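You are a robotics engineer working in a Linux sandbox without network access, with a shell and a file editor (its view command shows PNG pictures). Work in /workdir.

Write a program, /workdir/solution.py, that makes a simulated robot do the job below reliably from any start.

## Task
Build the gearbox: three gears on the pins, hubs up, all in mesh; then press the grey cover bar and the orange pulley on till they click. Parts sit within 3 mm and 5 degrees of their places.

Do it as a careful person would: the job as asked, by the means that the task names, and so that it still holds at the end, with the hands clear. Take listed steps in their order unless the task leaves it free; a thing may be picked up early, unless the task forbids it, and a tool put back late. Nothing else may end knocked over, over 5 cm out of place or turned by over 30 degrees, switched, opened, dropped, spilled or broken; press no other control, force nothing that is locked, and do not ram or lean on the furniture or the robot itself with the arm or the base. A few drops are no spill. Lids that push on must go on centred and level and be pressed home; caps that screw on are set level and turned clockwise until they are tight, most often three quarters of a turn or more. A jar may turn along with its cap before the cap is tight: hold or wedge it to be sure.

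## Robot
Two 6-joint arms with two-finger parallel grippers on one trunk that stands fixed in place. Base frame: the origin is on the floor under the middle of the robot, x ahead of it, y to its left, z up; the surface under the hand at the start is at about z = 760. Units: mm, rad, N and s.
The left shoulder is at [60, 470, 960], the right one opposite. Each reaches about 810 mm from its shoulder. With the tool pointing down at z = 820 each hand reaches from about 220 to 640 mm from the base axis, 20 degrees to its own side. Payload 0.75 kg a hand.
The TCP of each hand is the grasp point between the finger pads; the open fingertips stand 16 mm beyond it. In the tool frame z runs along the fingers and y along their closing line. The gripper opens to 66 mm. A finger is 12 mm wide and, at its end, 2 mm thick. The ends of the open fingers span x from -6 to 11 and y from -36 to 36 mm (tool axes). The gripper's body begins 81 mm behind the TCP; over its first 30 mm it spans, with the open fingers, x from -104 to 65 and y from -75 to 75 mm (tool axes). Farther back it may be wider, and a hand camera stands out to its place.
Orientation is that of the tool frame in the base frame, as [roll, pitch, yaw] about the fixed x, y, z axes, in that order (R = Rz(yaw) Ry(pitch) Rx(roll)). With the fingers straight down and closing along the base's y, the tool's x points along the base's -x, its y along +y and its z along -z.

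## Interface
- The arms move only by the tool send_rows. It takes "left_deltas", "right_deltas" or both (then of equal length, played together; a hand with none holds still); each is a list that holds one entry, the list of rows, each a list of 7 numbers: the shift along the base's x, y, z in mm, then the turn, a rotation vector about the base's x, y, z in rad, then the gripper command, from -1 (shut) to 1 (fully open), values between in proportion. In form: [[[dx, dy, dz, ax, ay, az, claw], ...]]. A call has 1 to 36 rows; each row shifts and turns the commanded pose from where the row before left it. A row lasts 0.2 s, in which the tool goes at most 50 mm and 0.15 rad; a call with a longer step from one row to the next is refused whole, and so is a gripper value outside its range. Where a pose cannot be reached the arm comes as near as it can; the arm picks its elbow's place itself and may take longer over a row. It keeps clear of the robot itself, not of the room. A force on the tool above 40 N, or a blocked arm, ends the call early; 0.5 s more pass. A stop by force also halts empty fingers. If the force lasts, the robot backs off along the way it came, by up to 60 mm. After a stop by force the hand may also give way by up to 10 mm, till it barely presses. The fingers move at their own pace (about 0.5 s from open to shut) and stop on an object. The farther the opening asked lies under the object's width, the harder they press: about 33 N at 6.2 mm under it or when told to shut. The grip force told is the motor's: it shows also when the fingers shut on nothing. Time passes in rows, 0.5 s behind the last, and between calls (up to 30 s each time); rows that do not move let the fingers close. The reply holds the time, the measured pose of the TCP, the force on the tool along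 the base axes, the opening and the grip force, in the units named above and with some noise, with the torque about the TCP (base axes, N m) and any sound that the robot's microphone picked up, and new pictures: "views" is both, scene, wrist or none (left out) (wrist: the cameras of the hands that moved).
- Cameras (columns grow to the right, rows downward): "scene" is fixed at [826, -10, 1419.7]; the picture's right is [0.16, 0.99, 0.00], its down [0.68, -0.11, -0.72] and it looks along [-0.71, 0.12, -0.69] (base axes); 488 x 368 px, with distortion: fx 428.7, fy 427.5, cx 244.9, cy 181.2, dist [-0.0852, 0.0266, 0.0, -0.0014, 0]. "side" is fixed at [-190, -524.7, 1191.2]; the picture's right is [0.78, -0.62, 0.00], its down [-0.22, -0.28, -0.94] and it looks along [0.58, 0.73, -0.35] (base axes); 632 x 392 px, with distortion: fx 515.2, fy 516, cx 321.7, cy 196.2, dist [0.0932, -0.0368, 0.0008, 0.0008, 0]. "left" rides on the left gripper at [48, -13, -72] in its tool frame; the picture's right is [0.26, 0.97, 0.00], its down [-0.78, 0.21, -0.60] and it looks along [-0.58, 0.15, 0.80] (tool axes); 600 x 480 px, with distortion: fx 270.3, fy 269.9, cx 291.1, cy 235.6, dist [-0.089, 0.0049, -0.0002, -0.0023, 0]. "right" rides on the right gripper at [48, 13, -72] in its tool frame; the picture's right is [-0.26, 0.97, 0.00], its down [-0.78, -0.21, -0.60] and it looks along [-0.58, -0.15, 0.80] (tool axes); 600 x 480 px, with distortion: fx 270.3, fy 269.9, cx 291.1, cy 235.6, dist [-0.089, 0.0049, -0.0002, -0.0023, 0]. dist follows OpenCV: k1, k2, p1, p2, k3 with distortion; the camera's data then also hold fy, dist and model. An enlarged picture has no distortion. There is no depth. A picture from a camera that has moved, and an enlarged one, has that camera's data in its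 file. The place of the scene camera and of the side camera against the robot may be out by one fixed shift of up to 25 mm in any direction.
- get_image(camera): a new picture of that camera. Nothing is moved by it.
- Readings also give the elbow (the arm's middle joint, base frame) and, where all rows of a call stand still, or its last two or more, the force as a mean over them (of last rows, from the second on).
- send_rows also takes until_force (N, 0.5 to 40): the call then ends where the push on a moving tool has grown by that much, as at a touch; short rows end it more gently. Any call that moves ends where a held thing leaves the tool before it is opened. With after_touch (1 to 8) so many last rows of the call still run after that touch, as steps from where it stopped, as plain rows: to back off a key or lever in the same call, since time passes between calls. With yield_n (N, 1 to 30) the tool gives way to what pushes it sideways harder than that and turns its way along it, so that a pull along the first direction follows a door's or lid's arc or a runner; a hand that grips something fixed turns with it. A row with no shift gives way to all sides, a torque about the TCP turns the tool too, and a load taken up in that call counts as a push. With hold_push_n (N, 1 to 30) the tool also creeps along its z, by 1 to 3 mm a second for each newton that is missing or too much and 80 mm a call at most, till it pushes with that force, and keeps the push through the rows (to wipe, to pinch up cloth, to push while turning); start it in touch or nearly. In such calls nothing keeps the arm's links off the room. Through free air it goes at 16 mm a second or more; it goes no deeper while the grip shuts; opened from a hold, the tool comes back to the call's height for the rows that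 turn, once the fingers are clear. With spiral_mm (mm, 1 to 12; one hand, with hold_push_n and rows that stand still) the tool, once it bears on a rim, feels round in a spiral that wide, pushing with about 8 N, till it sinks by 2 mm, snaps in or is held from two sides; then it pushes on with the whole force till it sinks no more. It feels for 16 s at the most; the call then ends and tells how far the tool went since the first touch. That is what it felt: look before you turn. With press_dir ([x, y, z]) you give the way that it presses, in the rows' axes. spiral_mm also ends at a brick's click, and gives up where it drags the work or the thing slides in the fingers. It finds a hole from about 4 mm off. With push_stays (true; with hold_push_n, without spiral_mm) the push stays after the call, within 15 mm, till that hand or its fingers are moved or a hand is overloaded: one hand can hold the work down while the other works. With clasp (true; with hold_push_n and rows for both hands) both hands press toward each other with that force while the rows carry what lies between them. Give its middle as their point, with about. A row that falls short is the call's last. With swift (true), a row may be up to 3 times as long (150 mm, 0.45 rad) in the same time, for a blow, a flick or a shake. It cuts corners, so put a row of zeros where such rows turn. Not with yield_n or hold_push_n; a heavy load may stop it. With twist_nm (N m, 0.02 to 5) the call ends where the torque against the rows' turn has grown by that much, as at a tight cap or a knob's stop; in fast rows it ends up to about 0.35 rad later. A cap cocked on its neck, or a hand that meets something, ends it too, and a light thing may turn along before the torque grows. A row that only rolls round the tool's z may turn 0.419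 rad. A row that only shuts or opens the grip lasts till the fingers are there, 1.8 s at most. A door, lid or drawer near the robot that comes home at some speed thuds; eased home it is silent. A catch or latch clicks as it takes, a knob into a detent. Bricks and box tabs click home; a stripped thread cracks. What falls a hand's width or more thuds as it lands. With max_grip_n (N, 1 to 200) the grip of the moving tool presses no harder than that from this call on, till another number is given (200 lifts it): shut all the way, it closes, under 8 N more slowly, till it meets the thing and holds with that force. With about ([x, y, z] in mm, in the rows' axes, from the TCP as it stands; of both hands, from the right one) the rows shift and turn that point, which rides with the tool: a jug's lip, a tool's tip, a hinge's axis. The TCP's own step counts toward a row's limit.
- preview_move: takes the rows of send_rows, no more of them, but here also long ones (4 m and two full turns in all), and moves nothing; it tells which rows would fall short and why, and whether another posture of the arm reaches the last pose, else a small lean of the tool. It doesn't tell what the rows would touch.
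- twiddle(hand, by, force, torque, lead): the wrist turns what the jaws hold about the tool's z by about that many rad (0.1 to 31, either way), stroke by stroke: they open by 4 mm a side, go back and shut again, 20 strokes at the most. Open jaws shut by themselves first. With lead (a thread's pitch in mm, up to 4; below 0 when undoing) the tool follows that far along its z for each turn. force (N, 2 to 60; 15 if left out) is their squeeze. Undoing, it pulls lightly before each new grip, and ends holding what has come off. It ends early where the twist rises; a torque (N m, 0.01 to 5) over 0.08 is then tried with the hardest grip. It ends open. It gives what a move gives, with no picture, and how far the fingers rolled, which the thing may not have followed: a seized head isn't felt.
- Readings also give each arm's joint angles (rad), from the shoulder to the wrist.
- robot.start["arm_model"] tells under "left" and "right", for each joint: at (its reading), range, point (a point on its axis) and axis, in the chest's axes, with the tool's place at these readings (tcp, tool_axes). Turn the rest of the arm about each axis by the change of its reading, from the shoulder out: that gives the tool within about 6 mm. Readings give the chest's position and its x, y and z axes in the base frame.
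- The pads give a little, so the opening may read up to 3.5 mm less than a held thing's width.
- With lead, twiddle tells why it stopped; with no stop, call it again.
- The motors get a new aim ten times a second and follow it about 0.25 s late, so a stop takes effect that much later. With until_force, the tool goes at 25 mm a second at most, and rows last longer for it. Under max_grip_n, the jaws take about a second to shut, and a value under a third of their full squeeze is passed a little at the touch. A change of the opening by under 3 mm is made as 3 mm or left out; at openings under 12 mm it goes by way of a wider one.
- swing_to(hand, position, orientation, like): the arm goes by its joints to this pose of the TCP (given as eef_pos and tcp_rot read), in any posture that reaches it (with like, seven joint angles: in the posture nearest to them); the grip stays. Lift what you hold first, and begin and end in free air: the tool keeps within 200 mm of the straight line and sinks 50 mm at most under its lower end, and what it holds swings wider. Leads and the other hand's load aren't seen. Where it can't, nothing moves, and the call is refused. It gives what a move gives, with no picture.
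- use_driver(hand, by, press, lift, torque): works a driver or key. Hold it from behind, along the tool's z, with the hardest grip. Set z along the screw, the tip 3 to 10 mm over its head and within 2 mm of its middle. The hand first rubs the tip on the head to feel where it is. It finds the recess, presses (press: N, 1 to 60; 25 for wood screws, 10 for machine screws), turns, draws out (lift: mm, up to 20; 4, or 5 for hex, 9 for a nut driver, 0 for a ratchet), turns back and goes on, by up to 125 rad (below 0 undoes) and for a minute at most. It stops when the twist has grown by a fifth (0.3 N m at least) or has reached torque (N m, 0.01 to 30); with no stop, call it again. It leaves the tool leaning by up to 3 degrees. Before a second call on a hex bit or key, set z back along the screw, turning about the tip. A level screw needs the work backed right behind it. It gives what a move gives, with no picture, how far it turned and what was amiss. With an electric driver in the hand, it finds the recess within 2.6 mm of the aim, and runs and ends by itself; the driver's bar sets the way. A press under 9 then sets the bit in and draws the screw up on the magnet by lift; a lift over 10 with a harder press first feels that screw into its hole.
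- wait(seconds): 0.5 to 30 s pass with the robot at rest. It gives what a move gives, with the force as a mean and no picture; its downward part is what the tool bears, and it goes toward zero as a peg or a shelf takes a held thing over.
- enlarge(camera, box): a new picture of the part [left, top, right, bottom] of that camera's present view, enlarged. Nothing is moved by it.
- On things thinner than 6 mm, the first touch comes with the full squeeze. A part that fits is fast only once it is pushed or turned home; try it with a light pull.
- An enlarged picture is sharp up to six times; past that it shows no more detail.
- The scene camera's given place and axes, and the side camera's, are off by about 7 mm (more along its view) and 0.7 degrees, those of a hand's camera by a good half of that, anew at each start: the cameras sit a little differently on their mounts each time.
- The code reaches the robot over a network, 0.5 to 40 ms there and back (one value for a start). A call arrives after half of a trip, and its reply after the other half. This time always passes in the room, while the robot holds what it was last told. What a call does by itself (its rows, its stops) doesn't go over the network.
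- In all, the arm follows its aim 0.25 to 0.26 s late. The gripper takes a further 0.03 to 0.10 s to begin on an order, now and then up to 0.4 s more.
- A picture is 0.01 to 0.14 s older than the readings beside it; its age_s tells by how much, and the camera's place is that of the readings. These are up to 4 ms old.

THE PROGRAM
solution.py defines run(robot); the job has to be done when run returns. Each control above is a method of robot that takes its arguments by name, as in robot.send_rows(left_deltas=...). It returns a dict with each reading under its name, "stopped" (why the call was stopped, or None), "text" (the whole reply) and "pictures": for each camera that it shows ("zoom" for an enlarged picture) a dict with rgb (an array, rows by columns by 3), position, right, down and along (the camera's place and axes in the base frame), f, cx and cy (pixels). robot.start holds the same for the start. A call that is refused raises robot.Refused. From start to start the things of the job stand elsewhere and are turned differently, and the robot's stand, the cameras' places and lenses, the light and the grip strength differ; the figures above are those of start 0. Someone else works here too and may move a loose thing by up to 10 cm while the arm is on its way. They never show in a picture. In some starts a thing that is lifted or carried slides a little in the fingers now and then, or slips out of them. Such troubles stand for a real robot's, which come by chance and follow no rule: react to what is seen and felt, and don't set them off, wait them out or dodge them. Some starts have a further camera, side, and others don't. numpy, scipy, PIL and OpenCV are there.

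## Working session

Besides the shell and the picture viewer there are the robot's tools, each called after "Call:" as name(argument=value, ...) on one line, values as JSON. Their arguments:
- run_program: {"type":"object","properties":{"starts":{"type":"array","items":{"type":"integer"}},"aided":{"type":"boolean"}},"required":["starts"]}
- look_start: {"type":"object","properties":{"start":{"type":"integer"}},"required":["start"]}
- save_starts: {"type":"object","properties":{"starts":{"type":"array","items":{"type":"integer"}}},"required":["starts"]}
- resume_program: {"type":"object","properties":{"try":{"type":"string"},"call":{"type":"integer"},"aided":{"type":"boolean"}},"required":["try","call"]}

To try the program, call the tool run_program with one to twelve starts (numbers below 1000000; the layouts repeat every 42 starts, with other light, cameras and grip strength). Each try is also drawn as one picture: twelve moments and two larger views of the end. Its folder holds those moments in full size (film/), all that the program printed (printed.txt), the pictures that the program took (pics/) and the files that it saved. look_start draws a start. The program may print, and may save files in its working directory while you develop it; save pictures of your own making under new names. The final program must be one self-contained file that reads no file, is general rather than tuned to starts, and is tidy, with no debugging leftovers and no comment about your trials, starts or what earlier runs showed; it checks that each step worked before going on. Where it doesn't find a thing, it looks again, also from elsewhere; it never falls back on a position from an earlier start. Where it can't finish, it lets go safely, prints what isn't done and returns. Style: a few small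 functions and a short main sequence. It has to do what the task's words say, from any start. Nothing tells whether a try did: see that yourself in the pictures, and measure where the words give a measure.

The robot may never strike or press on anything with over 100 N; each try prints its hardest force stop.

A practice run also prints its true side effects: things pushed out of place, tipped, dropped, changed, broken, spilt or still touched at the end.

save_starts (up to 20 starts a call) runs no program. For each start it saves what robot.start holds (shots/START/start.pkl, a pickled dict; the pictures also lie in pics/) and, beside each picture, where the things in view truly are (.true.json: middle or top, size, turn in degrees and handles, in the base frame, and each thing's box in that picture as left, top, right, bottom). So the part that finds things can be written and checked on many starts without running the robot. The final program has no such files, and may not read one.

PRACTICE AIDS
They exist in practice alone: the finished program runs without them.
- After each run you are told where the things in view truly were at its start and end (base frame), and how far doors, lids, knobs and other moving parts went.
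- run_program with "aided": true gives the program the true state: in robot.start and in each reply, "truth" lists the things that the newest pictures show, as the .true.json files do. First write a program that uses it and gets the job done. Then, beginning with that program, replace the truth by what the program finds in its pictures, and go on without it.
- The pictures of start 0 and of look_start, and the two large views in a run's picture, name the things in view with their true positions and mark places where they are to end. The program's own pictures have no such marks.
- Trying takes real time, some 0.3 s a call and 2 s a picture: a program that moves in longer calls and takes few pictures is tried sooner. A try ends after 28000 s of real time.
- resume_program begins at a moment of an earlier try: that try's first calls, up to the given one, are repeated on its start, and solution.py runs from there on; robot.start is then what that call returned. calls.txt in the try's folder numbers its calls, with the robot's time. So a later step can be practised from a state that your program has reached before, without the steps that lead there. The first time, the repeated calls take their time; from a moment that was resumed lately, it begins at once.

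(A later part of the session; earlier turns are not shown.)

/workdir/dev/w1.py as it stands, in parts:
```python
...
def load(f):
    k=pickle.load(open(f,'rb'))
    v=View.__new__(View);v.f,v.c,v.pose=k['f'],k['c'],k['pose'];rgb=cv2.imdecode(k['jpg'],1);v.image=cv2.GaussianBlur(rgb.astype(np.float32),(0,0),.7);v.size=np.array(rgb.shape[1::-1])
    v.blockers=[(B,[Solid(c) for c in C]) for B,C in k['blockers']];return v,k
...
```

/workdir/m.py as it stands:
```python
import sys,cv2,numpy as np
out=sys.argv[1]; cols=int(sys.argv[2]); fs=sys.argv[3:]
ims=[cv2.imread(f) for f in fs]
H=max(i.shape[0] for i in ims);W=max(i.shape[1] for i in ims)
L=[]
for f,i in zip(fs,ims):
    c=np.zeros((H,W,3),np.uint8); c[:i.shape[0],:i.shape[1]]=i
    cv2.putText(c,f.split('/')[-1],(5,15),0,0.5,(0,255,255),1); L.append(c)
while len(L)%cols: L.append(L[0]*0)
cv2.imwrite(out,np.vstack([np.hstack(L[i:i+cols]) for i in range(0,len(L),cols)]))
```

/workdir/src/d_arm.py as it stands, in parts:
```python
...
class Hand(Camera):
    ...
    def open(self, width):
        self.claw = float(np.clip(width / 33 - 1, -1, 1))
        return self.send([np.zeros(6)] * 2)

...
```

Call:
run_program(starts=[5000,5001,5002,5003,5004,5005,5006,5007,5008,5009], aided=false)

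```text
start 5000: the program ran to its end; ended at 597 s after 302 calls; force stops 0; side effects: none; picture: runs/072_start5000/film.png
truly, at the start (base frame, mm): gearbox base middle [394.0, -11.0, 794.0], turned -83.0 degrees; white gear middle [403.0, -151.0, 768.0], turned 153.0 degrees; red gear middle [441.0, 140.0, 768.0], turned 175.0 degrees; blue gear middle [362.0, 132.0, 776.0], turned 119.0 degrees; cover bar middle [258.0, -83.0, 764.0], turned 78.0 degrees; pulley middle [322.0, -233.0, 766.0], turned 144.0 degrees; tester contact spring middle [521.0, 182.0, 785.0], slid to -0.0 (shut 0.0, open 2.0); test button middle [526.0, 138.0, 780.0], slid to -0.0 (shut 0.0, open 2.0); yellow battery tester middle [545.0, 155.0, 774.0], turned -94.0 degrees; green practice board middle [495.0, -35.0, 774.0], turned -90.0 degrees; steel board holder middle [495.0, -35.0, 767.0], turned -90.0 degrees; first bay contact spring middle [576.0, 30.0, 791.0], slid to -0.0 (shut 0.0, open 2.0); yellow bell button middle [552.0, 323.0, 779.0], slid to -0.0 (shut 0.0, open 2.0); second bay contact spring middle [577.0, -4.0, 791.0], slid to -0.0 (shut 0.0, open 2.0); servo dial middle [553.0, 369.0, 790.0], turned to 0.0 degrees (shut 0.0, open 180.0); soldering iron middle [561.0, -156.0, 799.0], turned -90.0 degrees
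truly, at the end (base frame, mm): gearbox base middle [395.0, -11.0, 794.0], turned -83.0 degrees; white gear middle [391.0, 17.0, 800.0], turned -179.0 degrees; red gear middle [395.0, -12.0, 807.0], turned 159.0 degrees; blue gear middle [399.0, -45.0, 822.0], turned 79.0 degrees; cover bar middle [395.0, -11.0, 821.0], turned -83.0 degrees; pulley middle [399.0, -45.0, 832.0], turned 156.0 degrees; empty white reel middle [435.0, -595.0, 772.0], turned -70.0 degrees; servo dial middle [553.0, 369.0, 790.0], turned to 0.0 degrees (shut 0.0, open 180.0); motor switch middle [543.0, 419.0, 782.0], slid to 0.0 (shut 0.0, open 12.0); board power switch middle [541.0, 457.0, 782.0], slid to 0.0 (shut 0.0, open 12.0); yellow bell button middle [552.0, 323.0, 779.0], slid to -0.0 (shut 0.0, open 2.0); tester contact spring middle [521.0, 182.0, 785.0], slid to -0.0 (shut 0.0, open 2.0); mug middle [530.0, -670.0, 807.0], turned -120.0 degrees; experiment board middle [600.0, 360.0, 780.0], turned -87.0 degrees; test button middle [526.0, 138.0, 780.0], slid to -0.0 (shut 0.0, open 2.0); kitchen scale tare button middle [524.0, -525.0, 779.0], slid to -0.0 (shut 0.0, open 2.0)
truly, parts that move: tester contact spring slides from 0 (shut) to 2 (open) mm: -0 at the start, -0 to -0 on the way, -0 at the end; test button slides from 0 (shut) to 2 (open) mm: -0 at the start, -0 to -0 on the way, -0 at the end; first bay contact spring slides from 0 (shut) to 2 (open) mm: -0 at the start, -0 to -0 on the way, -0 at the end; yellow bell button slides from 0 (shut) to 2 (open) mm: -0 at the start, -0 to -0 on the way, -0 at the end; second bay contact spring slides from 0 (shut) to 2 (open) mm: -0 at the start, -0 to -0 on the way, -0 at the end; servo dial turns from 0 (shut)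 to 180 (open) degrees: 0 at the start, 0 to 0 on the way, 0 at the end; board power switch slides from 0 (shut) to 12 (open) mm: 0 at the start, 0 to 0 on the way, 0 at the end; motor switch slides from 0 (shut) to 12 (open) mm: 0 at the start, 0 to 0 on the way, 0 at the end

start 5001: the program ran to its end; ended at 563 s after 306 calls; force stops 0; side effects: none; picture: runs/072_start5001/film.png
truly, at the start (base frame, mm): gearbox base middle [367.0, 21.0, 794.0], turned -108.0 degrees; white gear middle [509.0, -100.0, 768.0], turned 180.0 degrees; red gear middle [352.0, -115.0, 768.0], turned -164.0 degrees; blue gear middle [403.0, 182.0, 776.0], turned 63.0 degrees; cover bar middle [505.0, 159.0, 764.0], turned -75.0 degrees; pulley middle [476.0, 33.0, 766.0], turned -151.0 degrees; green practice board middle [545.0, 15.0, 774.0], turned -90.0 degrees; soldering iron middle [611.0, -106.0, 799.0], turned -90.0 degrees; steel board holder middle [545.0, 15.0, 767.0], turned -90.0 degrees; soldering iron rest middle [610.0, -90.0, 783.0], turned -90.0 degrees; tester contact spring middle [571.0, 232.0, 785.0], slid to -0.0 (shut 0.0, open 2.0); test button middle [576.0, 188.0, 780.0], slid to -0.0 (shut 0.0, open 2.0); yellow battery tester middle [595.0, 205.0, 774.0], turned -94.0 degrees
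truly, at the end (base frame, mm): gearbox base middle [367.0, 21.0, 794.0], turned -108.0 degrees; white gear middle [375.0, 47.0, 800.0], turned 167.0 degrees; red gear middle [366.0, 20.0, 807.0], turned -153.0 degrees; blue gear middle [357.0, -11.0, 822.0], turned 43.0 degrees; cover bar middle [367.0, 21.0, 821.0], turned -108.0 degrees; pulley middle [357.0, -11.0, 832.0], turned -136.0 degrees; empty white reel middle [485.0, -545.0, 772.0], turned -70.0 degrees; kitchen scale tare button middle [574.0, -475.0, 779.0], slid to -0.0 (shut 0.0, open 2.0); tester contact spring middle [571.0, 232.0, 785.0], slid to -0.0 (shut 0.0, open 2.0); servo dial middle [603.0, 419.0, 790.0], turned to 0.0 degrees (shut 0.0, open 180.0); yellow bell button middle [602.0, 373.0, 779.0], slid to -0.0 (shut 0.0, open 2.0); motor switch middle [593.0, 469.0, 782.0], slid to 0.0 (shut 0.0, open 12.0); board power switch middle [591.0, 507.0, 782.0], slid to 0.0 (shut 0.0, open 12.0); test button middle [576.0, 188.0, 780.0], slid to -0.0 (shut 0.0, open 2.0); top desk drawer middle [435.0, -469.0, 618.0], slid to 0.0 (shut 0.0, open 360.0); yellow battery tester middle [595.0, 205.0, 774.0], turned -94.0 degrees
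truly, parts that move: tester contact spring slides from 0 (shut) to 2 (open) mm: -0 at the start, -0 to -0 on the way, -0 at the end; test button slides from 0 (shut) to 2 (open) mm: -0 at the start, -0 to -0 on the way, -0 at the end; servo dial turns from 0 (shut) to 180 (open) degrees: 0 at the start, 0 to 0 on the way, 0 at the end; yellow bell button slides from 0 (shut) to 2 (open) mm: -0 at the start, -0 to -0 on the way, -0 at the end; motor switch slides from 0 (shut) to 12 (open) mm: 0 at the start, 0 to 0 on the way, 0 at the end; kitchen scale tare button slides from 0 (shut) to 2 (open) mm: -0 at the start, -0 to -0 on the way, -0 at the end; top desk drawer slides from 0 (shut) to 360 (open) mm: 0 at the start, 0 to 0 on the way, 0 at the end; spray head slides from 0 (shut) to 5 (open) mm: -0 at the start, -0 to -0 on the way, -0 at the end

start 5002: the program ran to its end; ended at 523 s after 281 calls; force stops 0; side effects: none; picture: runs/072_start5002/film.png
truly, at the start (base frame, mm): gearbox base middle [375.0, -24.0, 794.0], turned -88.0 degrees; white gear middle [319.0, -261.0, 768.0], turned 123.0 degrees; red gear middle [458.0, 176.0, 768.0], turned 175.0 degrees; blue gear middle [425.0, -180.0, 776.0], turned 87.0 degrees; cover bar middle [294.0, -101.0, 764.0], turned -86.0 degrees; pulley middle [298.0, 129.0, 766.0], turned 112.0 degrees; green practice board middle [495.0, -35.0, 774.0], turned -90.0 degrees; soldering iron middle [561.0, -156.0, 799.0], turned -90.0 degrees; steel board holder middle [495.0, -35.0, 767.0], turned -90.0 degrees; soldering iron rest middle [560.0, -140.0, 783.0], turned -90.0 degrees; test button middle [526.0, 138.0, 780.0], slid to -0.0 (shut 0.0, open 2.0); yellow battery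 tester middle [545.0, 155.0, 774.0], turned -94.0 degrees; white battery charger middle [620.0, 15.0, 777.0], turned -88.0 degrees
truly, at the end (base frame, mm): gearbox base middle [375.0, -24.0, 794.0], turned -88.0 degrees; white gear middle [374.0, 3.0, 800.0], turned 112.0 degrees; red gear middle [375.0, -25.0, 807.0], turned 164.0 degrees; blue gear middle [376.0, -58.0, 822.0], turned 98.0 degrees; cover bar middle [375.0, -24.0, 821.0], turned -88.0 degrees; pulley middle [376.0, -58.0, 832.0], turned 138.0 degrees; servo dial middle [553.0, 369.0, 790.0], turned to 0.0 degrees (shut 0.0, open 180.0); empty white reel middle [435.0, -595.0, 772.0], turned -70.0 degrees; motor switch middle [543.0, 419.0, 782.0], slid to 0.0 (shut 0.0, open 12.0); board power switch middle [541.0, 457.0, 782.0], slid to 0.0 (shut 0.0, open 12.0); yellow bell button middle [552.0, 323.0, 779.0], slid to -0.0 (shut 0.0, open 2.0); kitchen scale tare button middle [524.0, -525.0, 779.0], slid to -0.0 (shut 0.0, open 2.0); soldering iron middle [561.0, -156.0, 799.0], turned -90.0 degrees; experiment board middle [600.0, 360.0, 780.0], turned -87.0 degrees; test button middle [526.0, 138.0, 780.0], slid to -0.0 (shut 0.0, open 2.0); yellow battery tester middle [545.0, 155.0, 774.0], turned -94.0 degrees
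truly, parts that move: test button slides from 0 (shut) to 2 (open) mm: -0 at the start, -0 to -0 on the way, -0 at the end; servo dial turns from 0 (shut) to 180 (open) degrees: 0 at the start, 0 to 0 on the way, 0 at the end; motor switch slides from 0 (shut) to 12 (open) mm: 0 at the start, 0 to 0 on the way, 0 at the end; board power switch slides from 0 (shut) to 12 (open) mm: 0 at the start, 0 to 0 on the way, 0 at the end; yellow bell button slides from 0 (shut) to 2 (open) mm: -0 at the start, -0 to -0 on the way, -0 at the end; tester contact spring slides from 0 (shut) to 2 (open) mm: -0 at the start, -0 to -0 on the way, -0 at the end; spray head slides from 0 (shut) to 5 (open) mm: -0 at the start, -0 to -0 on the way, -0 at the end; soldering switch slides from 0 (shut) to 12 (open) mm: 0 at the start, 0 to 0 on the way, 0 at the end

start 5003: the program ran to its end; ended at 530 s after 294 calls; force stops 0; side effects: none; picture: runs/072_start5003/film.png
truly, at the start (base frame, mm): gearbox base middle [335.0, -58.0, 794.0], turned -92.0 degrees; white gear middle [320.0, -246.0, 768.0], turned 101.0 degrees; red gear middle [347.0, 115.0, 768.0], turned -179.0 degrees; blue gear middle [279.0, 184.0, 776.0], turned 75.0 degrees; cover bar middle [248.0, 47.0, 764.0], turned -105.0 degrees; pulley middle [445.0, -158.0, 766.0], turned 137.0 degrees; soldering iron middle [561.0, -156.0, 799.0], turned -90.0 degrees; green practice board middle [495.0, -35.0, 774.0], turned -90.0 degrees; steel board holder middle [495.0, -35.0, 767.0], turned -90.0 degrees; soldering iron rest middle [560.0, -140.0, 783.0], turned -90.0 degrees; test button middle [526.0, 138.0, 780.0], slid to -0.0 (shut 0.0, open 2.0); white battery charger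 middle [620.0, 15.0, 777.0], turned -88.0 degrees; yellow battery tester middle [545.0, 155.0, 774.0], turned -94.0 degrees; spray head middle [745.0, -95.0, 883.0], slid to -0.0 (shut 0.0, open 5.0); soldering iron lead middle [673.0, -284.0, 766.0]; flux remover spray bottle middle [745.0, -95.0, 816.0], turned -90.0 degrees
truly, at the end (base frame, mm): gearbox base middle [335.0, -58.0, 794.0], turned -92.0 degrees; white gear middle [336.0, -30.0, 800.0], turned 117.0 degrees; red gear middle [334.0, -59.0, 807.0], turned 171.0 degrees; blue gear middle [333.0, -92.0, 822.0], turned 126.0 degrees; cover bar middle [335.0, -58.0, 821.0], turned -92.0 degrees; pulley middle [333.0, -92.0, 832.0], turned 153.0 degrees; empty white reel middle [435.0, -595.0, 772.0], turned -70.0 degrees; yellow bell button middle [552.0, 323.0, 779.0], slid to -0.0 (shut 0.0, open 2.0); kitchen scale tare button middle [524.0, -525.0, 779.0], slid to -0.0 (shut 0.0, open 2.0); soldering iron middle [561.0, -156.0, 799.0], turned -90.0 degrees; test button middle [526.0, 138.0, 780.0], slid to -0.0 (shut 0.0, open 2.0); experiment board middle [600.0, 360.0, 780.0], turned -87.0 degrees; yellow battery tester middle [545.0, 155.0, 774.0], turned -94.0 degrees; kitchen scale middle [610.0, -470.0, 769.0], turned -90.0 degrees; top desk drawer middle [385.0, -519.0, 618.0], slid to 0.0 (shut 0.0, open 360.0); soldering iron rest middle [560.0, -140.0, 783.0], turned -90.0 degrees
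truly, parts that move: test button slides from 0 (shut) to 2 (open) mm: -0 at the start, -0 to -0 on the way, -0 at the end; spray head slides from 0 (shut) to 5 (open) mm: -0 at the start, -0 to -0 on the way, -0 at the end; yellow bell button slides from 0 (shut) to 2 (open) mm: -0 at the start, -0 to -0 on the way, -0 at the end; servo dial turns from 0 (shut) to 180 (open) degrees: 0 at the start, 0 to 0 on the way, 0 at the end; motor switch slides from 0 (shut) to 12 (open) mm: 0 at the start, 0 to 0 on the way, 0 at the end; kitchen scale tare button slides from 0 (shut) to 2 (open) mm: -0 at the start, -0 to -0 on the way, -0 at the end; tester contact spring slides from 0 (shut) to 2 (open) mm: -0 at the start, -0 to -0 on the way, -0 at the end; top desk drawer slides from 0 (shut) to 360 (open) mm: 0 at the start, 0 to 0 on the way, 0 at the end

start 5004: the program ran to its end; ended at 610 s after 320 calls; force stops 0; side effects: none; picture: runs/072_start5004/film.png
truly, at the start (base frame, mm): gearbox base middle [375.0, 47.0, 794.0], turned -71.0 degrees; white gear middle [341.0, -90.0, 768.0], turned 121.0 degrees; red gear middle [453.0, -135.0, 768.0], turned -93.0 degrees; blue gear middle [385.0, 208.0, 776.0], turned -134.0 degrees; cover bar middle [262.0, -11.0, 764.0], turned 79.0 degrees; pulley middle [397.0, -215.0, 766.0], turned 112.0 degrees; test button middle [526.0, 138.0, 780.0], slid to -0.0 (shut 0.0, open 2.0); yellow battery tester middle [545.0, 155.0, 774.0], turned -94.0 degrees; yellow bell button middle [552.0, 323.0, 779.0], slid to -0.0 (shut 0.0, open 2.0); green practice board middle [495.0, -35.0, 774.0], turned -90.0 degrees; steel board holder middle [495.0, -35.0, 767.0], turned -90.0 degrees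; servo dial middle [553.0, 369.0, 790.0], turned to 0.0 degrees (shut 0.0, open 180.0); yellow propeller middle [650.0, 270.0, 806.0], turned to -0.0 degrees (shut 0.0, open 360.0); white battery charger middle [620.0, 15.0, 777.0], turned -88.0 degrees; motor switch middle [543.0, 419.0, 782.0], slid to 0.0 (shut 0.0, open 12.0); experiment board middle [600.0, 360.0, 780.0], turned -87.0 degrees
truly, at the end (base frame, mm): gearbox base middle [375.0, 47.0, 794.0], turned -71.0 degrees; white gear middle [366.0, 73.0, 800.0], turned 115.0 degrees; red gear middle [375.0, 46.0, 807.0], turned -70.0 degrees; blue gear middle [386.0, 14.0, 822.0], turned -154.0 degrees; cover bar middle [375.0, 47.0, 821.0], turned -71.0 degrees; pulley middle [386.0, 14.0, 832.0], turned 128.0 degrees; empty white reel middle [435.0, -595.0, 772.0], turned -70.0 degrees; motor switch middle [543.0, 419.0, 782.0], slid to 0.0 (shut 0.0, open 12.0); servo dial middle [553.0, 369.0, 790.0], turned to 0.0 degrees (shut 0.0, open 180.0); board power switch middle [541.0, 457.0, 782.0], slid to 0.0 (shut 0.0, open 12.0); yellow bell button middle [552.0, 323.0, 779.0], slid to -0.0 (shut 0.0, open 2.0); mug middle [530.0, -670.0, 807.0], turned -120.0 degrees; experiment board middle [600.0, 360.0, 780.0], turned -87.0 degrees; test button middle [526.0, 138.0, 780.0], slid to -0.0 (shut 0.0, open 2.0); kitchen scale tare button middle [524.0, -525.0, 779.0], slid to -0.0 (shut 0.0, open 2.0); yellow battery tester middle [545.0, 155.0, 774.0], turned -94.0 degrees
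truly, parts that move: test button slides from 0 (shut) to 2 (open) mm: -0 at the start, -0 to -0 on the way, -0 at the end; yellow bell button slides from 0 (shut) to 2 (open) mm: -0 at the start, -0 to -0 on the way, -0 at the end; servo dial turns from 0 (shut) to 180 (open) degrees: 0 at the start, 0 to 0 on the way, 0 at the end; yellow propeller turns from 0 (shut) to 360 (open) degrees: -0 at the start, -0 to -0 on the way, -0 at the end; motor switch slides from 0 (shut) to 12 (open) mm: 0 at the start, 0 to 0 on the way, 0 at the end; board power switch slides from 0 (shut) to 12 (open) mm: 0 at the start, 0 to 0 on the way, 0 at the end; second bay contact spring slides from 0 (shut) to 2 (open) mm: -0 at the start, -0 to -0 on the way, -0 at the end; spray head slides from 0 (shut) to 5 (open) mm: -0 at the start, -0 to -0 on the way, -0 at the end

start 5005: the program ran to its end; ended at 551 s after 294 calls; force stops 0; side effects: none; picture: runs/072_start5005/film.png
truly, at the start (base frame, mm): gearbox base middle [393.0, -41.0, 794.0], turned -90.0 degrees; white gear middle [339.0, -285.0, 768.0], turned 40.0 degrees; red gear middle [456.0, 123.0, 768.0], turned -50.0 degrees; blue gear middle [392.0, 220.0, 776.0], turned -105.0 degrees; cover bar middle [278.0, 48.0, 764.0], turned 106.0 degrees; pulley middle [317.0, -204.0, 766.0], turned -98.0 degrees; test button middle [526.0, 138.0, 780.0], slid to -0.0 (shut 0.0, open 2.0); green practice board middle [495.0, -35.0, 774.0], turned -90.0 degrees; steel board holder middle [495.0, -35.0, 767.0], turned -90.0 degrees; soldering iron middle [561.0, -155.0, 799.0], turned -90.0 degrees; yellow battery tester middle [545.0, 155.0, 774.0], turned -94.0 degrees; soldering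 iron rest middle [560.0, -140.0, 783.0], turned -90.0 degrees; yellow bell button middle [552.0, 323.0, 779.0], slid to -0.0 (shut 0.0, open 2.0); servo dial middle [552.0, 370.0, 790.0], turned to 0.0 degrees (shut 0.0, open 180.0); white battery charger middle [620.0, 15.0, 777.0], turned -88.0 degrees; yellow propeller middle [650.0, 270.0, 806.0], turned to -0.0 degrees (shut 0.0, open 360.0)
truly, at the end (base frame, mm): gearbox base middle [393.0, -41.0, 794.0], turned -90.0 degrees; white gear middle [393.0, -13.0, 800.0], turned 62.0 degrees; red gear middle [393.0, -41.0, 807.0], turned -61.0 degrees; blue gear middle [393.0, -75.0, 822.0], turned 176.0 degrees; cover bar middle [393.0, -41.0, 821.0], turned -90.0 degrees; pulley middle [393.0, -75.0, 832.0], turned -94.0 degrees; empty white reel middle [435.0, -595.0, 772.0], turned -70.0 degrees; kitchen scale tare button middle [524.0, -525.0, 779.0], slid to -0.0 (shut 0.0, open 2.0); board power switch middle [541.0, 457.0, 782.0], slid to 0.0 (shut 0.0, open 12.0); motor switch middle [543.0, 419.0, 782.0], slid to 0.0 (shut 0.0, open 12.0); soldering iron middle [561.0, -155.0, 799.0], turned -90.0 degrees; servo dial middle [552.0, 370.0, 790.0], turned to 0.0 degrees (shut 0.0, open 180.0); top desk drawer middle [385.0, -519.0, 618.0], slid to 0.0 (shut 0.0, open 360.0); kitchen scale middle [610.0, -470.0, 769.0], turned -90.0 degrees; soldering iron rest middle [560.0, -140.0, 783.0], turned -90.0 degrees; yellow bell button middle [552.0, 323.0, 779.0], slid to -0.0 (shut 0.0, open 2.0)
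truly, parts that move: test button slides from 0 (shut) to 2 (open) mm: -0 at the start, -0 to -0 on the way, -0 at the end; yellow bell button slides from 0 (shut) to 2 (open) mm: -0 at the start, -0 to -0 on the way, -0 at the end; servo dial turns from 0 (shut) to 180 (open) degrees: 0 at the start, 0 to 0 on the way, 0 at the end; yellow propeller turns from 0 (shut) to 360 (open) degrees: -0 at the start, -0 to -0 on the way, -0 at the end; board power switch slides from 0 (shut) to 12 (open) mm: 0 at the start, 0 to 0 on the way, 0 at the end; motor switch slides from 0 (shut) to 12 (open) mm: 0 at the start, 0 to 0 on the way, 0 at the end; kitchen scale tare button slides from 0 (shut) to 2 (open) mm: -0 at the start, -0 to -0 on the way, -0 at the end; top desk drawer slides from 0 (shut) to 360 (open) mm: 0 at the start, 0 to 0 on the way, 0 at the end

start 5006: the program ran to its end; ended at 546 s after 286 calls; force stops 0; side effects: none; picture: runs/072_start5006/film.png
truly, at the start (base frame, mm): gearbox base middle [402.0, 73.0, 794.0], turned -180.0 degrees; white gear middle [318.0, -176.0, 768.0], turned 144.0 degrees; red gear middle [460.0, -182.0, 768.0], turned -40.0 degrees; blue gear middle [339.0, 187.0, 776.0], turned 63.0 degrees; cover bar middle [259.0, 40.0, 764.0], turned 70.0 degrees; pulley middle [413.0, -103.0, 766.0], turned 176.0 degrees; test button middle [526.0, 138.0, 780.0], slid to -0.0 (shut 0.0, open 2.0); green practice board middle [495.0, -35.0, 774.0], turned -90.0 degrees; soldering iron middle [561.0, -155.0, 799.0], turned -90.0 degrees; steel board holder middle [495.0, -35.0, 767.0], turned -90.0 degrees; yellow battery tester middle [545.0, 155.0, 774.0], turned -94.0 degrees; soldering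 iron rest middle [560.0, -140.0, 783.0], turned -90.0 degrees; yellow bell button middle [552.0, 323.0, 779.0], slid to -0.0 (shut 0.0, open 2.0); servo dial middle [552.0, 370.0, 790.0], turned to 0.0 degrees (shut 0.0, open 180.0); white battery charger middle [620.0, 15.0, 777.0], turned -88.0 degrees; yellow propeller middle [650.0, 270.0, 806.0], turned to -0.0 degrees (shut 0.0, open 360.0)
truly, at the end (base frame, mm): gearbox base middle [402.0, 73.0, 794.0], turned -180.0 degrees; white gear middle [430.0, 73.0, 800.0], turned 104.0 degrees; red gear middle [401.0, 73.0, 807.0], turned -49.0 degrees; blue gear middle [368.0, 73.0, 822.0], turned 60.0 degrees; cover bar middle [402.0, 73.0, 821.0], turned -180.0 degrees; pulley middle [368.0, 73.0, 832.0], turned 163.0 degrees; empty white reel middle [435.0, -595.0, 772.0], turned -70.0 degrees; soldering iron middle [561.0, -155.0, 799.0], turned -90.0 degrees; top desk drawer middle [385.0, -519.0, 618.0], slid to 0.0 (shut 0.0, open 360.0); kitchen scale middle [610.0, -470.0, 769.0], turned -90.0 degrees; soldering iron rest middle [560.0, -140.0, 783.0], turned -90.0 degrees; mug middle [530.0, -670.0, 807.0], turned -120.0 degrees
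truly, parts that move: test button slides from 0 (shut) to 2 (open) mm: -0 at the start, -0 to -0 on the way, -0 at the end; yellow bell button slides from 0 (shut) to 2 (open) mm: -0 at the start, -0 to -0 on the way, -0 at the end; servo dial turns from 0 (shut) to 180 (open) degrees: 0 at the start, 0 to 0 on the way, 0 at the end; yellow propeller turns from 0 (shut) to 360 (open) degrees: -0 at the start, -0 to -0 on the way, -0 at the end; motor switch slides from 0 (shut) to 12 (open) mm: 0 at the start, 0 to 0 on the way, 0 at the end; board power switch slides from 0 (shut) to 12 (open) mm: 0 at the start, 0 to 0 on the way, 0 at the end; top desk drawer slides from 0 (shut) to 360 (open) mm: 0 at the start, 0 to 0 on the way, 0 at the end; first bay contact spring slides from 0 (shut) to 2 (open) mm: -0 at the start, -0 to -0 on the way, -0 at the end

start 5007: the program ran to its end; ended at 622 s after 326 calls; force stops 0; side effects: none; picture: runs/072_start5007/film.png
truly, at the start (base frame, mm): gearbox base middle [480.0, 3.0, 794.0], turned -74.0 degrees; white gear middle [450.0, -161.0, 768.0], turned -129.0 degrees; red gear middle [358.0, 153.0, 768.0], turned -91.0 degrees; blue gear middle [422.0, -237.0, 776.0], turned -173.0 degrees; cover bar middle [359.0, -60.0, 764.0], turned -100.0 degrees; pulley middle [526.0, -227.0, 766.0], turned 46.0 degrees; green practice board middle [595.0, -35.0, 774.0], turned -90.0 degrees; steel board holder middle [595.0, -35.0, 767.0], turned -90.0 degrees; soldering iron middle [661.0, -156.0, 799.0], turned -90.0 degrees; test button middle [626.0, 138.0, 780.0], slid to -0.0 (shut 0.0, open 2.0); soldering iron rest middle [660.0, -140.0, 783.0], turned -90.0 degrees; yellow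 battery tester middle [645.0, 155.0, 774.0], turned -94.0 degrees
truly, at the end (base frame, mm): gearbox base middle [481.0, 3.0, 794.0], turned -74.0 degrees; white gear middle [473.0, 30.0, 800.0], turned -95.0 degrees; red gear middle [481.0, 2.0, 807.0], turned -119.0 degrees; blue gear middle [491.0, -30.0, 822.0], turned 145.0 degrees; cover bar middle [481.0, 3.0, 821.0], turned -74.0 degrees; pulley middle [491.0, -30.0, 832.0], turned 27.0 degrees; empty white reel middle [535.0, -595.0, 772.0], turned -70.0 degrees; servo dial middle [653.0, 369.0, 790.0], turned to 0.0 degrees (shut 0.0, open 180.0); board power switch middle [641.0, 457.0, 782.0], slid to 0.0 (shut 0.0, open 12.0)
truly, parts that move: test button slides from 0 (shut) to 2 (open) mm: -0 at the start, -0 to -0 on the way, -0 at the end; servo dial turns from 0 (shut) to 180 (open) degrees: 0 at the start, 0 to 0 on the way, 0 at the end; yellow bell button slides from 0 (shut) to 2 (open) mm: -0 at the start, -0 to -0 on the way, -0 at the end; tester contact spring slides from 0 (shut) to 2 (open) mm: -0 at the start, -0 to -0 on the way, -0 at the end; motor switch slides from 0 (shut) to 12 (open) mm: 0 at the start, 0 to 0 on the way, 0 at the end; kitchen scale tare button slides from 0 (shut) to 2 (open) mm: -0 at the start, -0 to -0 on the way, -0 at the end; top desk drawer slides from 0 (shut) to 360 (open) mm: 0 at the start, 0 to 0 on the way, 0 at the end; spray head slides from 0 (shut) to 5 (open) mm: -0 at the start, -0 to -0 on the way, -0 at the end

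start 5008: the program ran to its end; ended at 672 s after 339 calls; force stops 0; side effects: none; picture: runs/072_start5008/film.png
truly, at the start (base frame, mm): gearbox base middle [481.0, -90.0, 794.0], turned -88.0 degrees; white gear middle [324.0, -41.0, 768.0], turned 80.0 degrees; red gear middle [470.0, 206.0, 768.0], turned 8.0 degrees; blue gear middle [430.0, 334.0, 776.0], turned -132.0 degrees; cover bar middle [382.0, 89.0, 764.0], turned -93.0 degrees; pulley middle [467.0, 110.0, 766.0], turned -153.0 degrees; green practice board middle [545.0, 115.0, 774.0], turned -90.0 degrees; steel board holder middle [545.0, 115.0, 767.0], turned -90.0 degrees; test button middle [576.0, 288.0, 780.0], slid to -0.0 (shut 0.0, open 2.0); soldering iron middle [611.0, -5.0, 799.0], turned -90.0 degrees; yellow battery tester middle [595.0, 305.0, 774.0], turned -94.0 degrees; soldering iron rest middle [610.0, 10.0, 783.0], turned -90.0 degrees; kitchen scale tare button middle [574.0, -375.0, 779.0], slid to -0.0 (shut 0.0, open 2.0); empty white reel middle [485.0, -445.0, 772.0], turned -70.0 degrees; white battery charger middle [670.0, 165.0, 777.0], turned -88.0 degrees; kitchen scale middle [660.0, -320.0, 769.0], turned -90.0 degrees
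truly, at the end (base frame, mm): gearbox base middle [441.0, -45.0, 794.0], turned -87.0 degrees; white gear middle [440.0, -17.0, 800.0], turned 90.0 degrees; red gear middle [441.0, -46.0, 807.0], turned -38.0 degrees; blue gear middle [443.0, -79.0, 822.0], turned 144.0 degrees; cover bar middle [441.0, -45.0, 821.0], turned -87.0 degrees; pulley middle [443.0, -79.0, 832.0], turned -176.0 degrees; empty white reel middle [485.0, -445.0, 772.0], turned -70.0 degrees; test button middle [576.0, 288.0, 780.0], slid to -0.0 (shut 0.0, open 2.0); mug middle [580.0, -520.0, 807.0], turned -120.0 degrees; yellow battery tester middle [595.0, 305.0, 774.0], turned -94.0 degrees; yellow bell button middle [602.0, 473.0, 779.0], slid to -0.0 (shut 0.0, open 2.0); servo dial middle [602.0, 520.0, 790.0], turned to 0.0 degrees (shut 0.0, open 180.0); green practice board middle [545.0, 115.0, 774.0], turned -90.0 degrees; steel board holder middle [545.0, 115.0, 767.0], turned -90.0 degrees; motor switch middle [593.0, 569.0, 782.0], slid to 0.0 (shut 0.0, open 12.0)
truly, parts that move: test button slides from 0 (shut) to 2 (open) mm: -0 at the start, -0 to -0 on the way, -0 at the end; kitchen scale tare button slides from 0 (shut) to 2 (open) mm: -0 at the start, -0 to -0 on the way, -0 at the end; yellow bell button slides from 0 (shut) to 2 (open) mm: -0 at the start, -0 to -0 on the way, -0 at the end; servo dial turns from 0 (shut) to 180 (open) degrees: 0 at the start, 0 to 0 on the way, 0 at the end; top desk drawer slides from 0 (shut) to 360 (open) mm: 0 at the start, 0 to 0 on the way, 0 at the end; motor switch slides from 0 (shut) to 12 (open) mm: 0 at the start, 0 to 0 on the way, 0 at the end; soldering switch slides from 0 (shut) to 12 (open) mm: 0 at the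 start, 0 to 0 on the way, 0 at the end; spray head slides from 0 (shut) to 5 (open) mm: -0 at the start, -0 to -0 on the way, -0 at the end

start 5009: the program ran to its end; ended at 541 s after 301 calls; force stops 0; side effects: none; picture: runs/072_start5009/film.png
truly, at the start (base frame, mm): gearbox base middle [358.0, -13.0, 794.0], turned -82.0 degrees; white gear middle [426.0, -161.0, 768.0], turned -149.0 degrees; red gear middle [431.0, 151.0, 768.0], turned 121.0 degrees; blue gear middle [335.0, 192.0, 776.0], turned 75.0 degrees; cover bar middle [261.0, 4.0, 764.0], turned -76.0 degrees; pulley middle [456.0, 67.0, 766.0], turned 76.0 degrees; test button middle [526.0, 138.0, 780.0], slid to -0.0 (shut 0.0, open 2.0); green practice board middle [495.0, -35.0, 774.0], turned -90.0 degrees; steel board holder middle [495.0, -35.0, 767.0], turned -90.0 degrees; yellow battery tester middle [545.0, 155.0, 774.0], turned -94.0 degrees; yellow bell button middle [552.0, 323.0, 779.0], slid to -0.0 (shut 0.0, open 2.0); soldering iron middle [561.0, -156.0, 799.0], turned -90.0 degrees; servo dial middle [553.0, 369.0, 790.0], turned to 0.0 degrees (shut 0.0, open 180.0); soldering iron rest middle [560.0, -140.0, 783.0], turned -90.0 degrees; yellow propeller middle [650.0, 270.0, 806.0], turned to -0.0 degrees (shut 0.0, open 360.0); motor switch middle [543.0, 419.0, 782.0], slid to 0.0 (shut 0.0, open 12.0)
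truly, at the end (base frame, mm): gearbox base middle [358.0, -13.0, 794.0], turned -82.0 degrees; white gear middle [354.0, 15.0, 800.0], turned -130.0 degrees; red gear middle [358.0, -13.0, 807.0], turned 109.0 degrees; blue gear middle [362.0, -46.0, 822.0], turned 33.0 degrees; cover bar middle [358.0, -13.0, 821.0], turned -82.0 degrees; pulley middle [362.0, -46.0, 832.0], turned 93.0 degrees; empty white reel middle [435.0, -595.0, 772.0], turned -70.0 degrees; kitchen scale tare button middle [524.0, -525.0, 779.0], slid to -0.0 (shut 0.0, open 2.0); board power switch middle [541.0, 457.0, 782.0], slid to 0.0 (shut 0.0, open 12.0); soldering iron middle [561.0, -156.0, 799.0], turned -90.0 degrees; motor switch middle [543.0, 419.0, 782.0], slid to 0.0 (shut 0.0, open 12.0); kitchen scale middle [610.0, -470.0, 769.0], turned -90.0 degrees; top desk drawer middle [385.0, -519.0, 618.0], slid to 0.0 (shut 0.0, open 360.0); servo dial middle [553.0, 369.0, 790.0], turned to 0.0 degrees (shut 0.0, open 180.0); soldering iron rest middle [560.0, -140.0, 783.0], turned -90.0 degrees; mug middle [530.0, -670.0, 807.0], turned -120.0 degrees
truly, parts that move: test button slides from 0 (shut) to 2 (open) mm: -0 at the start, -0 to -0 on the way, -0 at the end; yellow bell button slides from 0 (shut) to 2 (open) mm: -0 at the start, -0 to -0 on the way, -0 at the end; servo dial turns from 0 (shut) to 180 (open) degrees: 0 at the start, 0 to 0 on the way, 0 at the end; yellow propeller turns from 0 (shut) to 360 (open) degrees: -0 at the start, -0 to -0 on the way, -0 at the end; motor switch slides from 0 (shut) to 12 (open) mm: 0 at the start, 0 to 0 on the way, 0 at the end; board power switch slides from 0 (shut) to 12 (open) mm: 0 at the start, 0 to 0 on the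 way, 0 at the end; kitchen scale tare button slides from 0 (shut) to 2 (open) mm: -0 at the start, -0 to -0 on the way, -0 at the end; top desk drawer slides from 0 (shut) to 360 (open) mm: 0 at the start, 0 to 0 on the way, 0 at the end
```

View /workdir/runs/072_start5008/film.png

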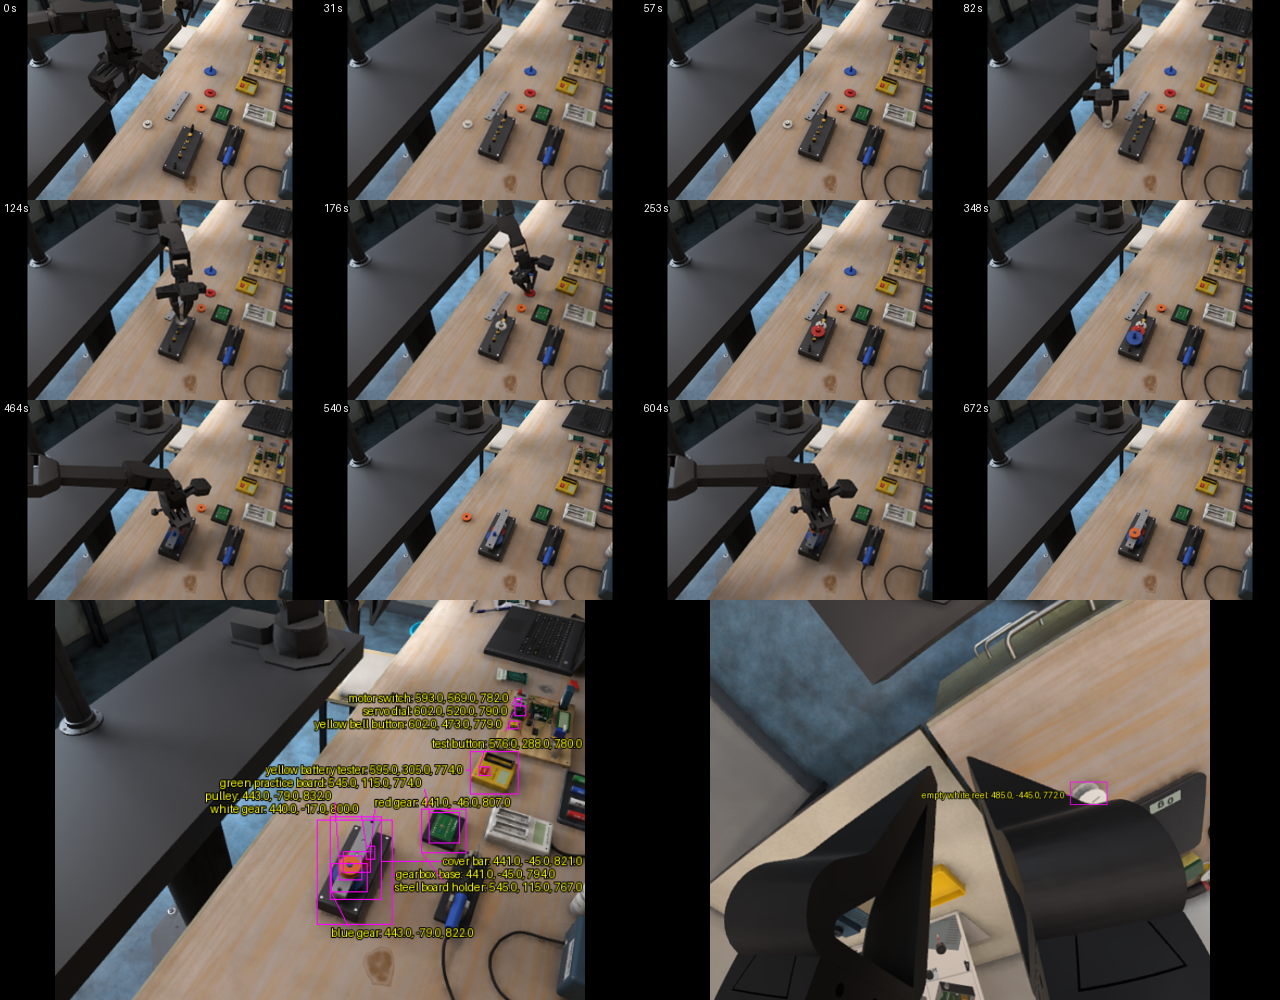

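```bash
cd /workdir && cp solution.py final_072.py && rm -rf src_bak72 && cp -r src src_bak72 && head -60 runs/072_start5008/calls.txt | cut -c1-170; wc -c runs/072_start500*/printed.txt; ls runs/072_start5008/pics | head -40
```

```text
1 1.0 s send_rows
2 4.6 s send_rows
3 4.6 s get_image
4 5.6 s send_rows
5 9.1 s send_rows
6 9.1 s get_image
7 12.9 s send_rows
8 12.9 s get_image
9 12.9 s get_image
10 13.2 s enlarge
11 15.2 s send_rows
12 21.3 s send_rows
13 21.3 s enlarge
14 24.6 s get_image
15 24.7 s enlarge
16 30.8 s send_rows
17 30.9 s enlarge
18 34.3 s get_image
19 34.6 s enlarge
20 35.8 s get_image
21 35.9 s enlarge
22 39.7 s get_image
23 40.0 s enlarge
24 42.0 s send_rows
25 48.2 s send_rows
26 48.2 s enlarge
27 55.4 s send_rows
28 55.4 s enlarge
29 56.8 s get_image
30 56.8 s enlarge
31 58.0 s get_image
32 58.7 s enlarge
33 59.0 s get_image
34 59.6 s enlarge
35 60.0 s get_image
36 60.6 s enlarge
37 61.0 s get_image
38 61.7 s enlarge
39 62.2 s get_image
40 62.8 s enlarge
41 63.9 s send_rows
42 68.8 s send_rows
43 68.9 s enlarge
44 69.2 s get_image
45 69.3 s enlarge
46 70.7 s send_rows
47 76.5 s send_rows
48 76.5 s enlarge
49 81.8 s send_rows
50 81.8 s enlarge
51 87.2 s send_rows
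52 87.2 s enlarge
53 88.4 s send_rows
54 89.9 s send_rows
55 89.9 s enlarge
56 98.0 s send_rows
57 98.0 s enlarge
58 104.3 s send_rows
59 104.3 s enlarge
60 104.6 s enlarge
0 runs/072_start5000/printed.txt
0 runs/072_start5001/printed.txt
0 runs/072_start5002/printed.txt
0 runs/072_start5003/printed.txt
0 runs/072_start5004/printed.txt
0 runs/072_start5005/printed.txt
0 runs/072_start5006/printed.txt
0 runs/072_start5007/printed.txt
0 runs/072_start5008/printed.txt
0 runs/072_start5009/printed.txt
0 total
000_left.json
000_left.png
000_right.json
000_right.png
000_scene.json
000_scene.png
000_side.json
000_side.png
003_left.json
003_left.png
007_right.json
007_right.png
010_scene.json
010_scene.png
011_scene.json
011_scene.png
012_zoom.json
012_zoom.png
016_zoom.json
016_zoom.png
017_right.json
017_right.png
018_zoom.json
018_zoom.png
021_zoom.json
021_zoom.png
022_scene.json
022_scene.png
023_zoom.json
023_zoom.png
024_scene.json
024_scene.png
025_zoom.json
025_zoom.png
026_scene.json
026_scene.png
027_zoom.json
027_zoom.png
031_zoom.json
031_zoom.png
```

```bash
cd /workdir && python3 m.py v/a.png 3 runs/072_start5008/pics/010_scene.png runs/072_start5008/pics/011_scene.png runs/072_start5008/pics/016_zoom.png runs/072_start5008/pics/017_right.png runs/072_start5008/pics/021_zoom.png runs/072_start5008/pics/022_scene.png; python3 - <<'E'
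import json,glob
for f in sorted(glob.glob('/workdir/runs/072_start5008/pics/01[6-8]*.json')):
    d=json.load(open(f)); print(f[-16:], d.get('position'))
E
```

```text
cs/016_zoom.json [359.2, -93.4, 951.5]
s/017_right.json [359.4, -92.9, 951.7]
cs/018_zoom.json [359.4, -92.9, 951.7]
```

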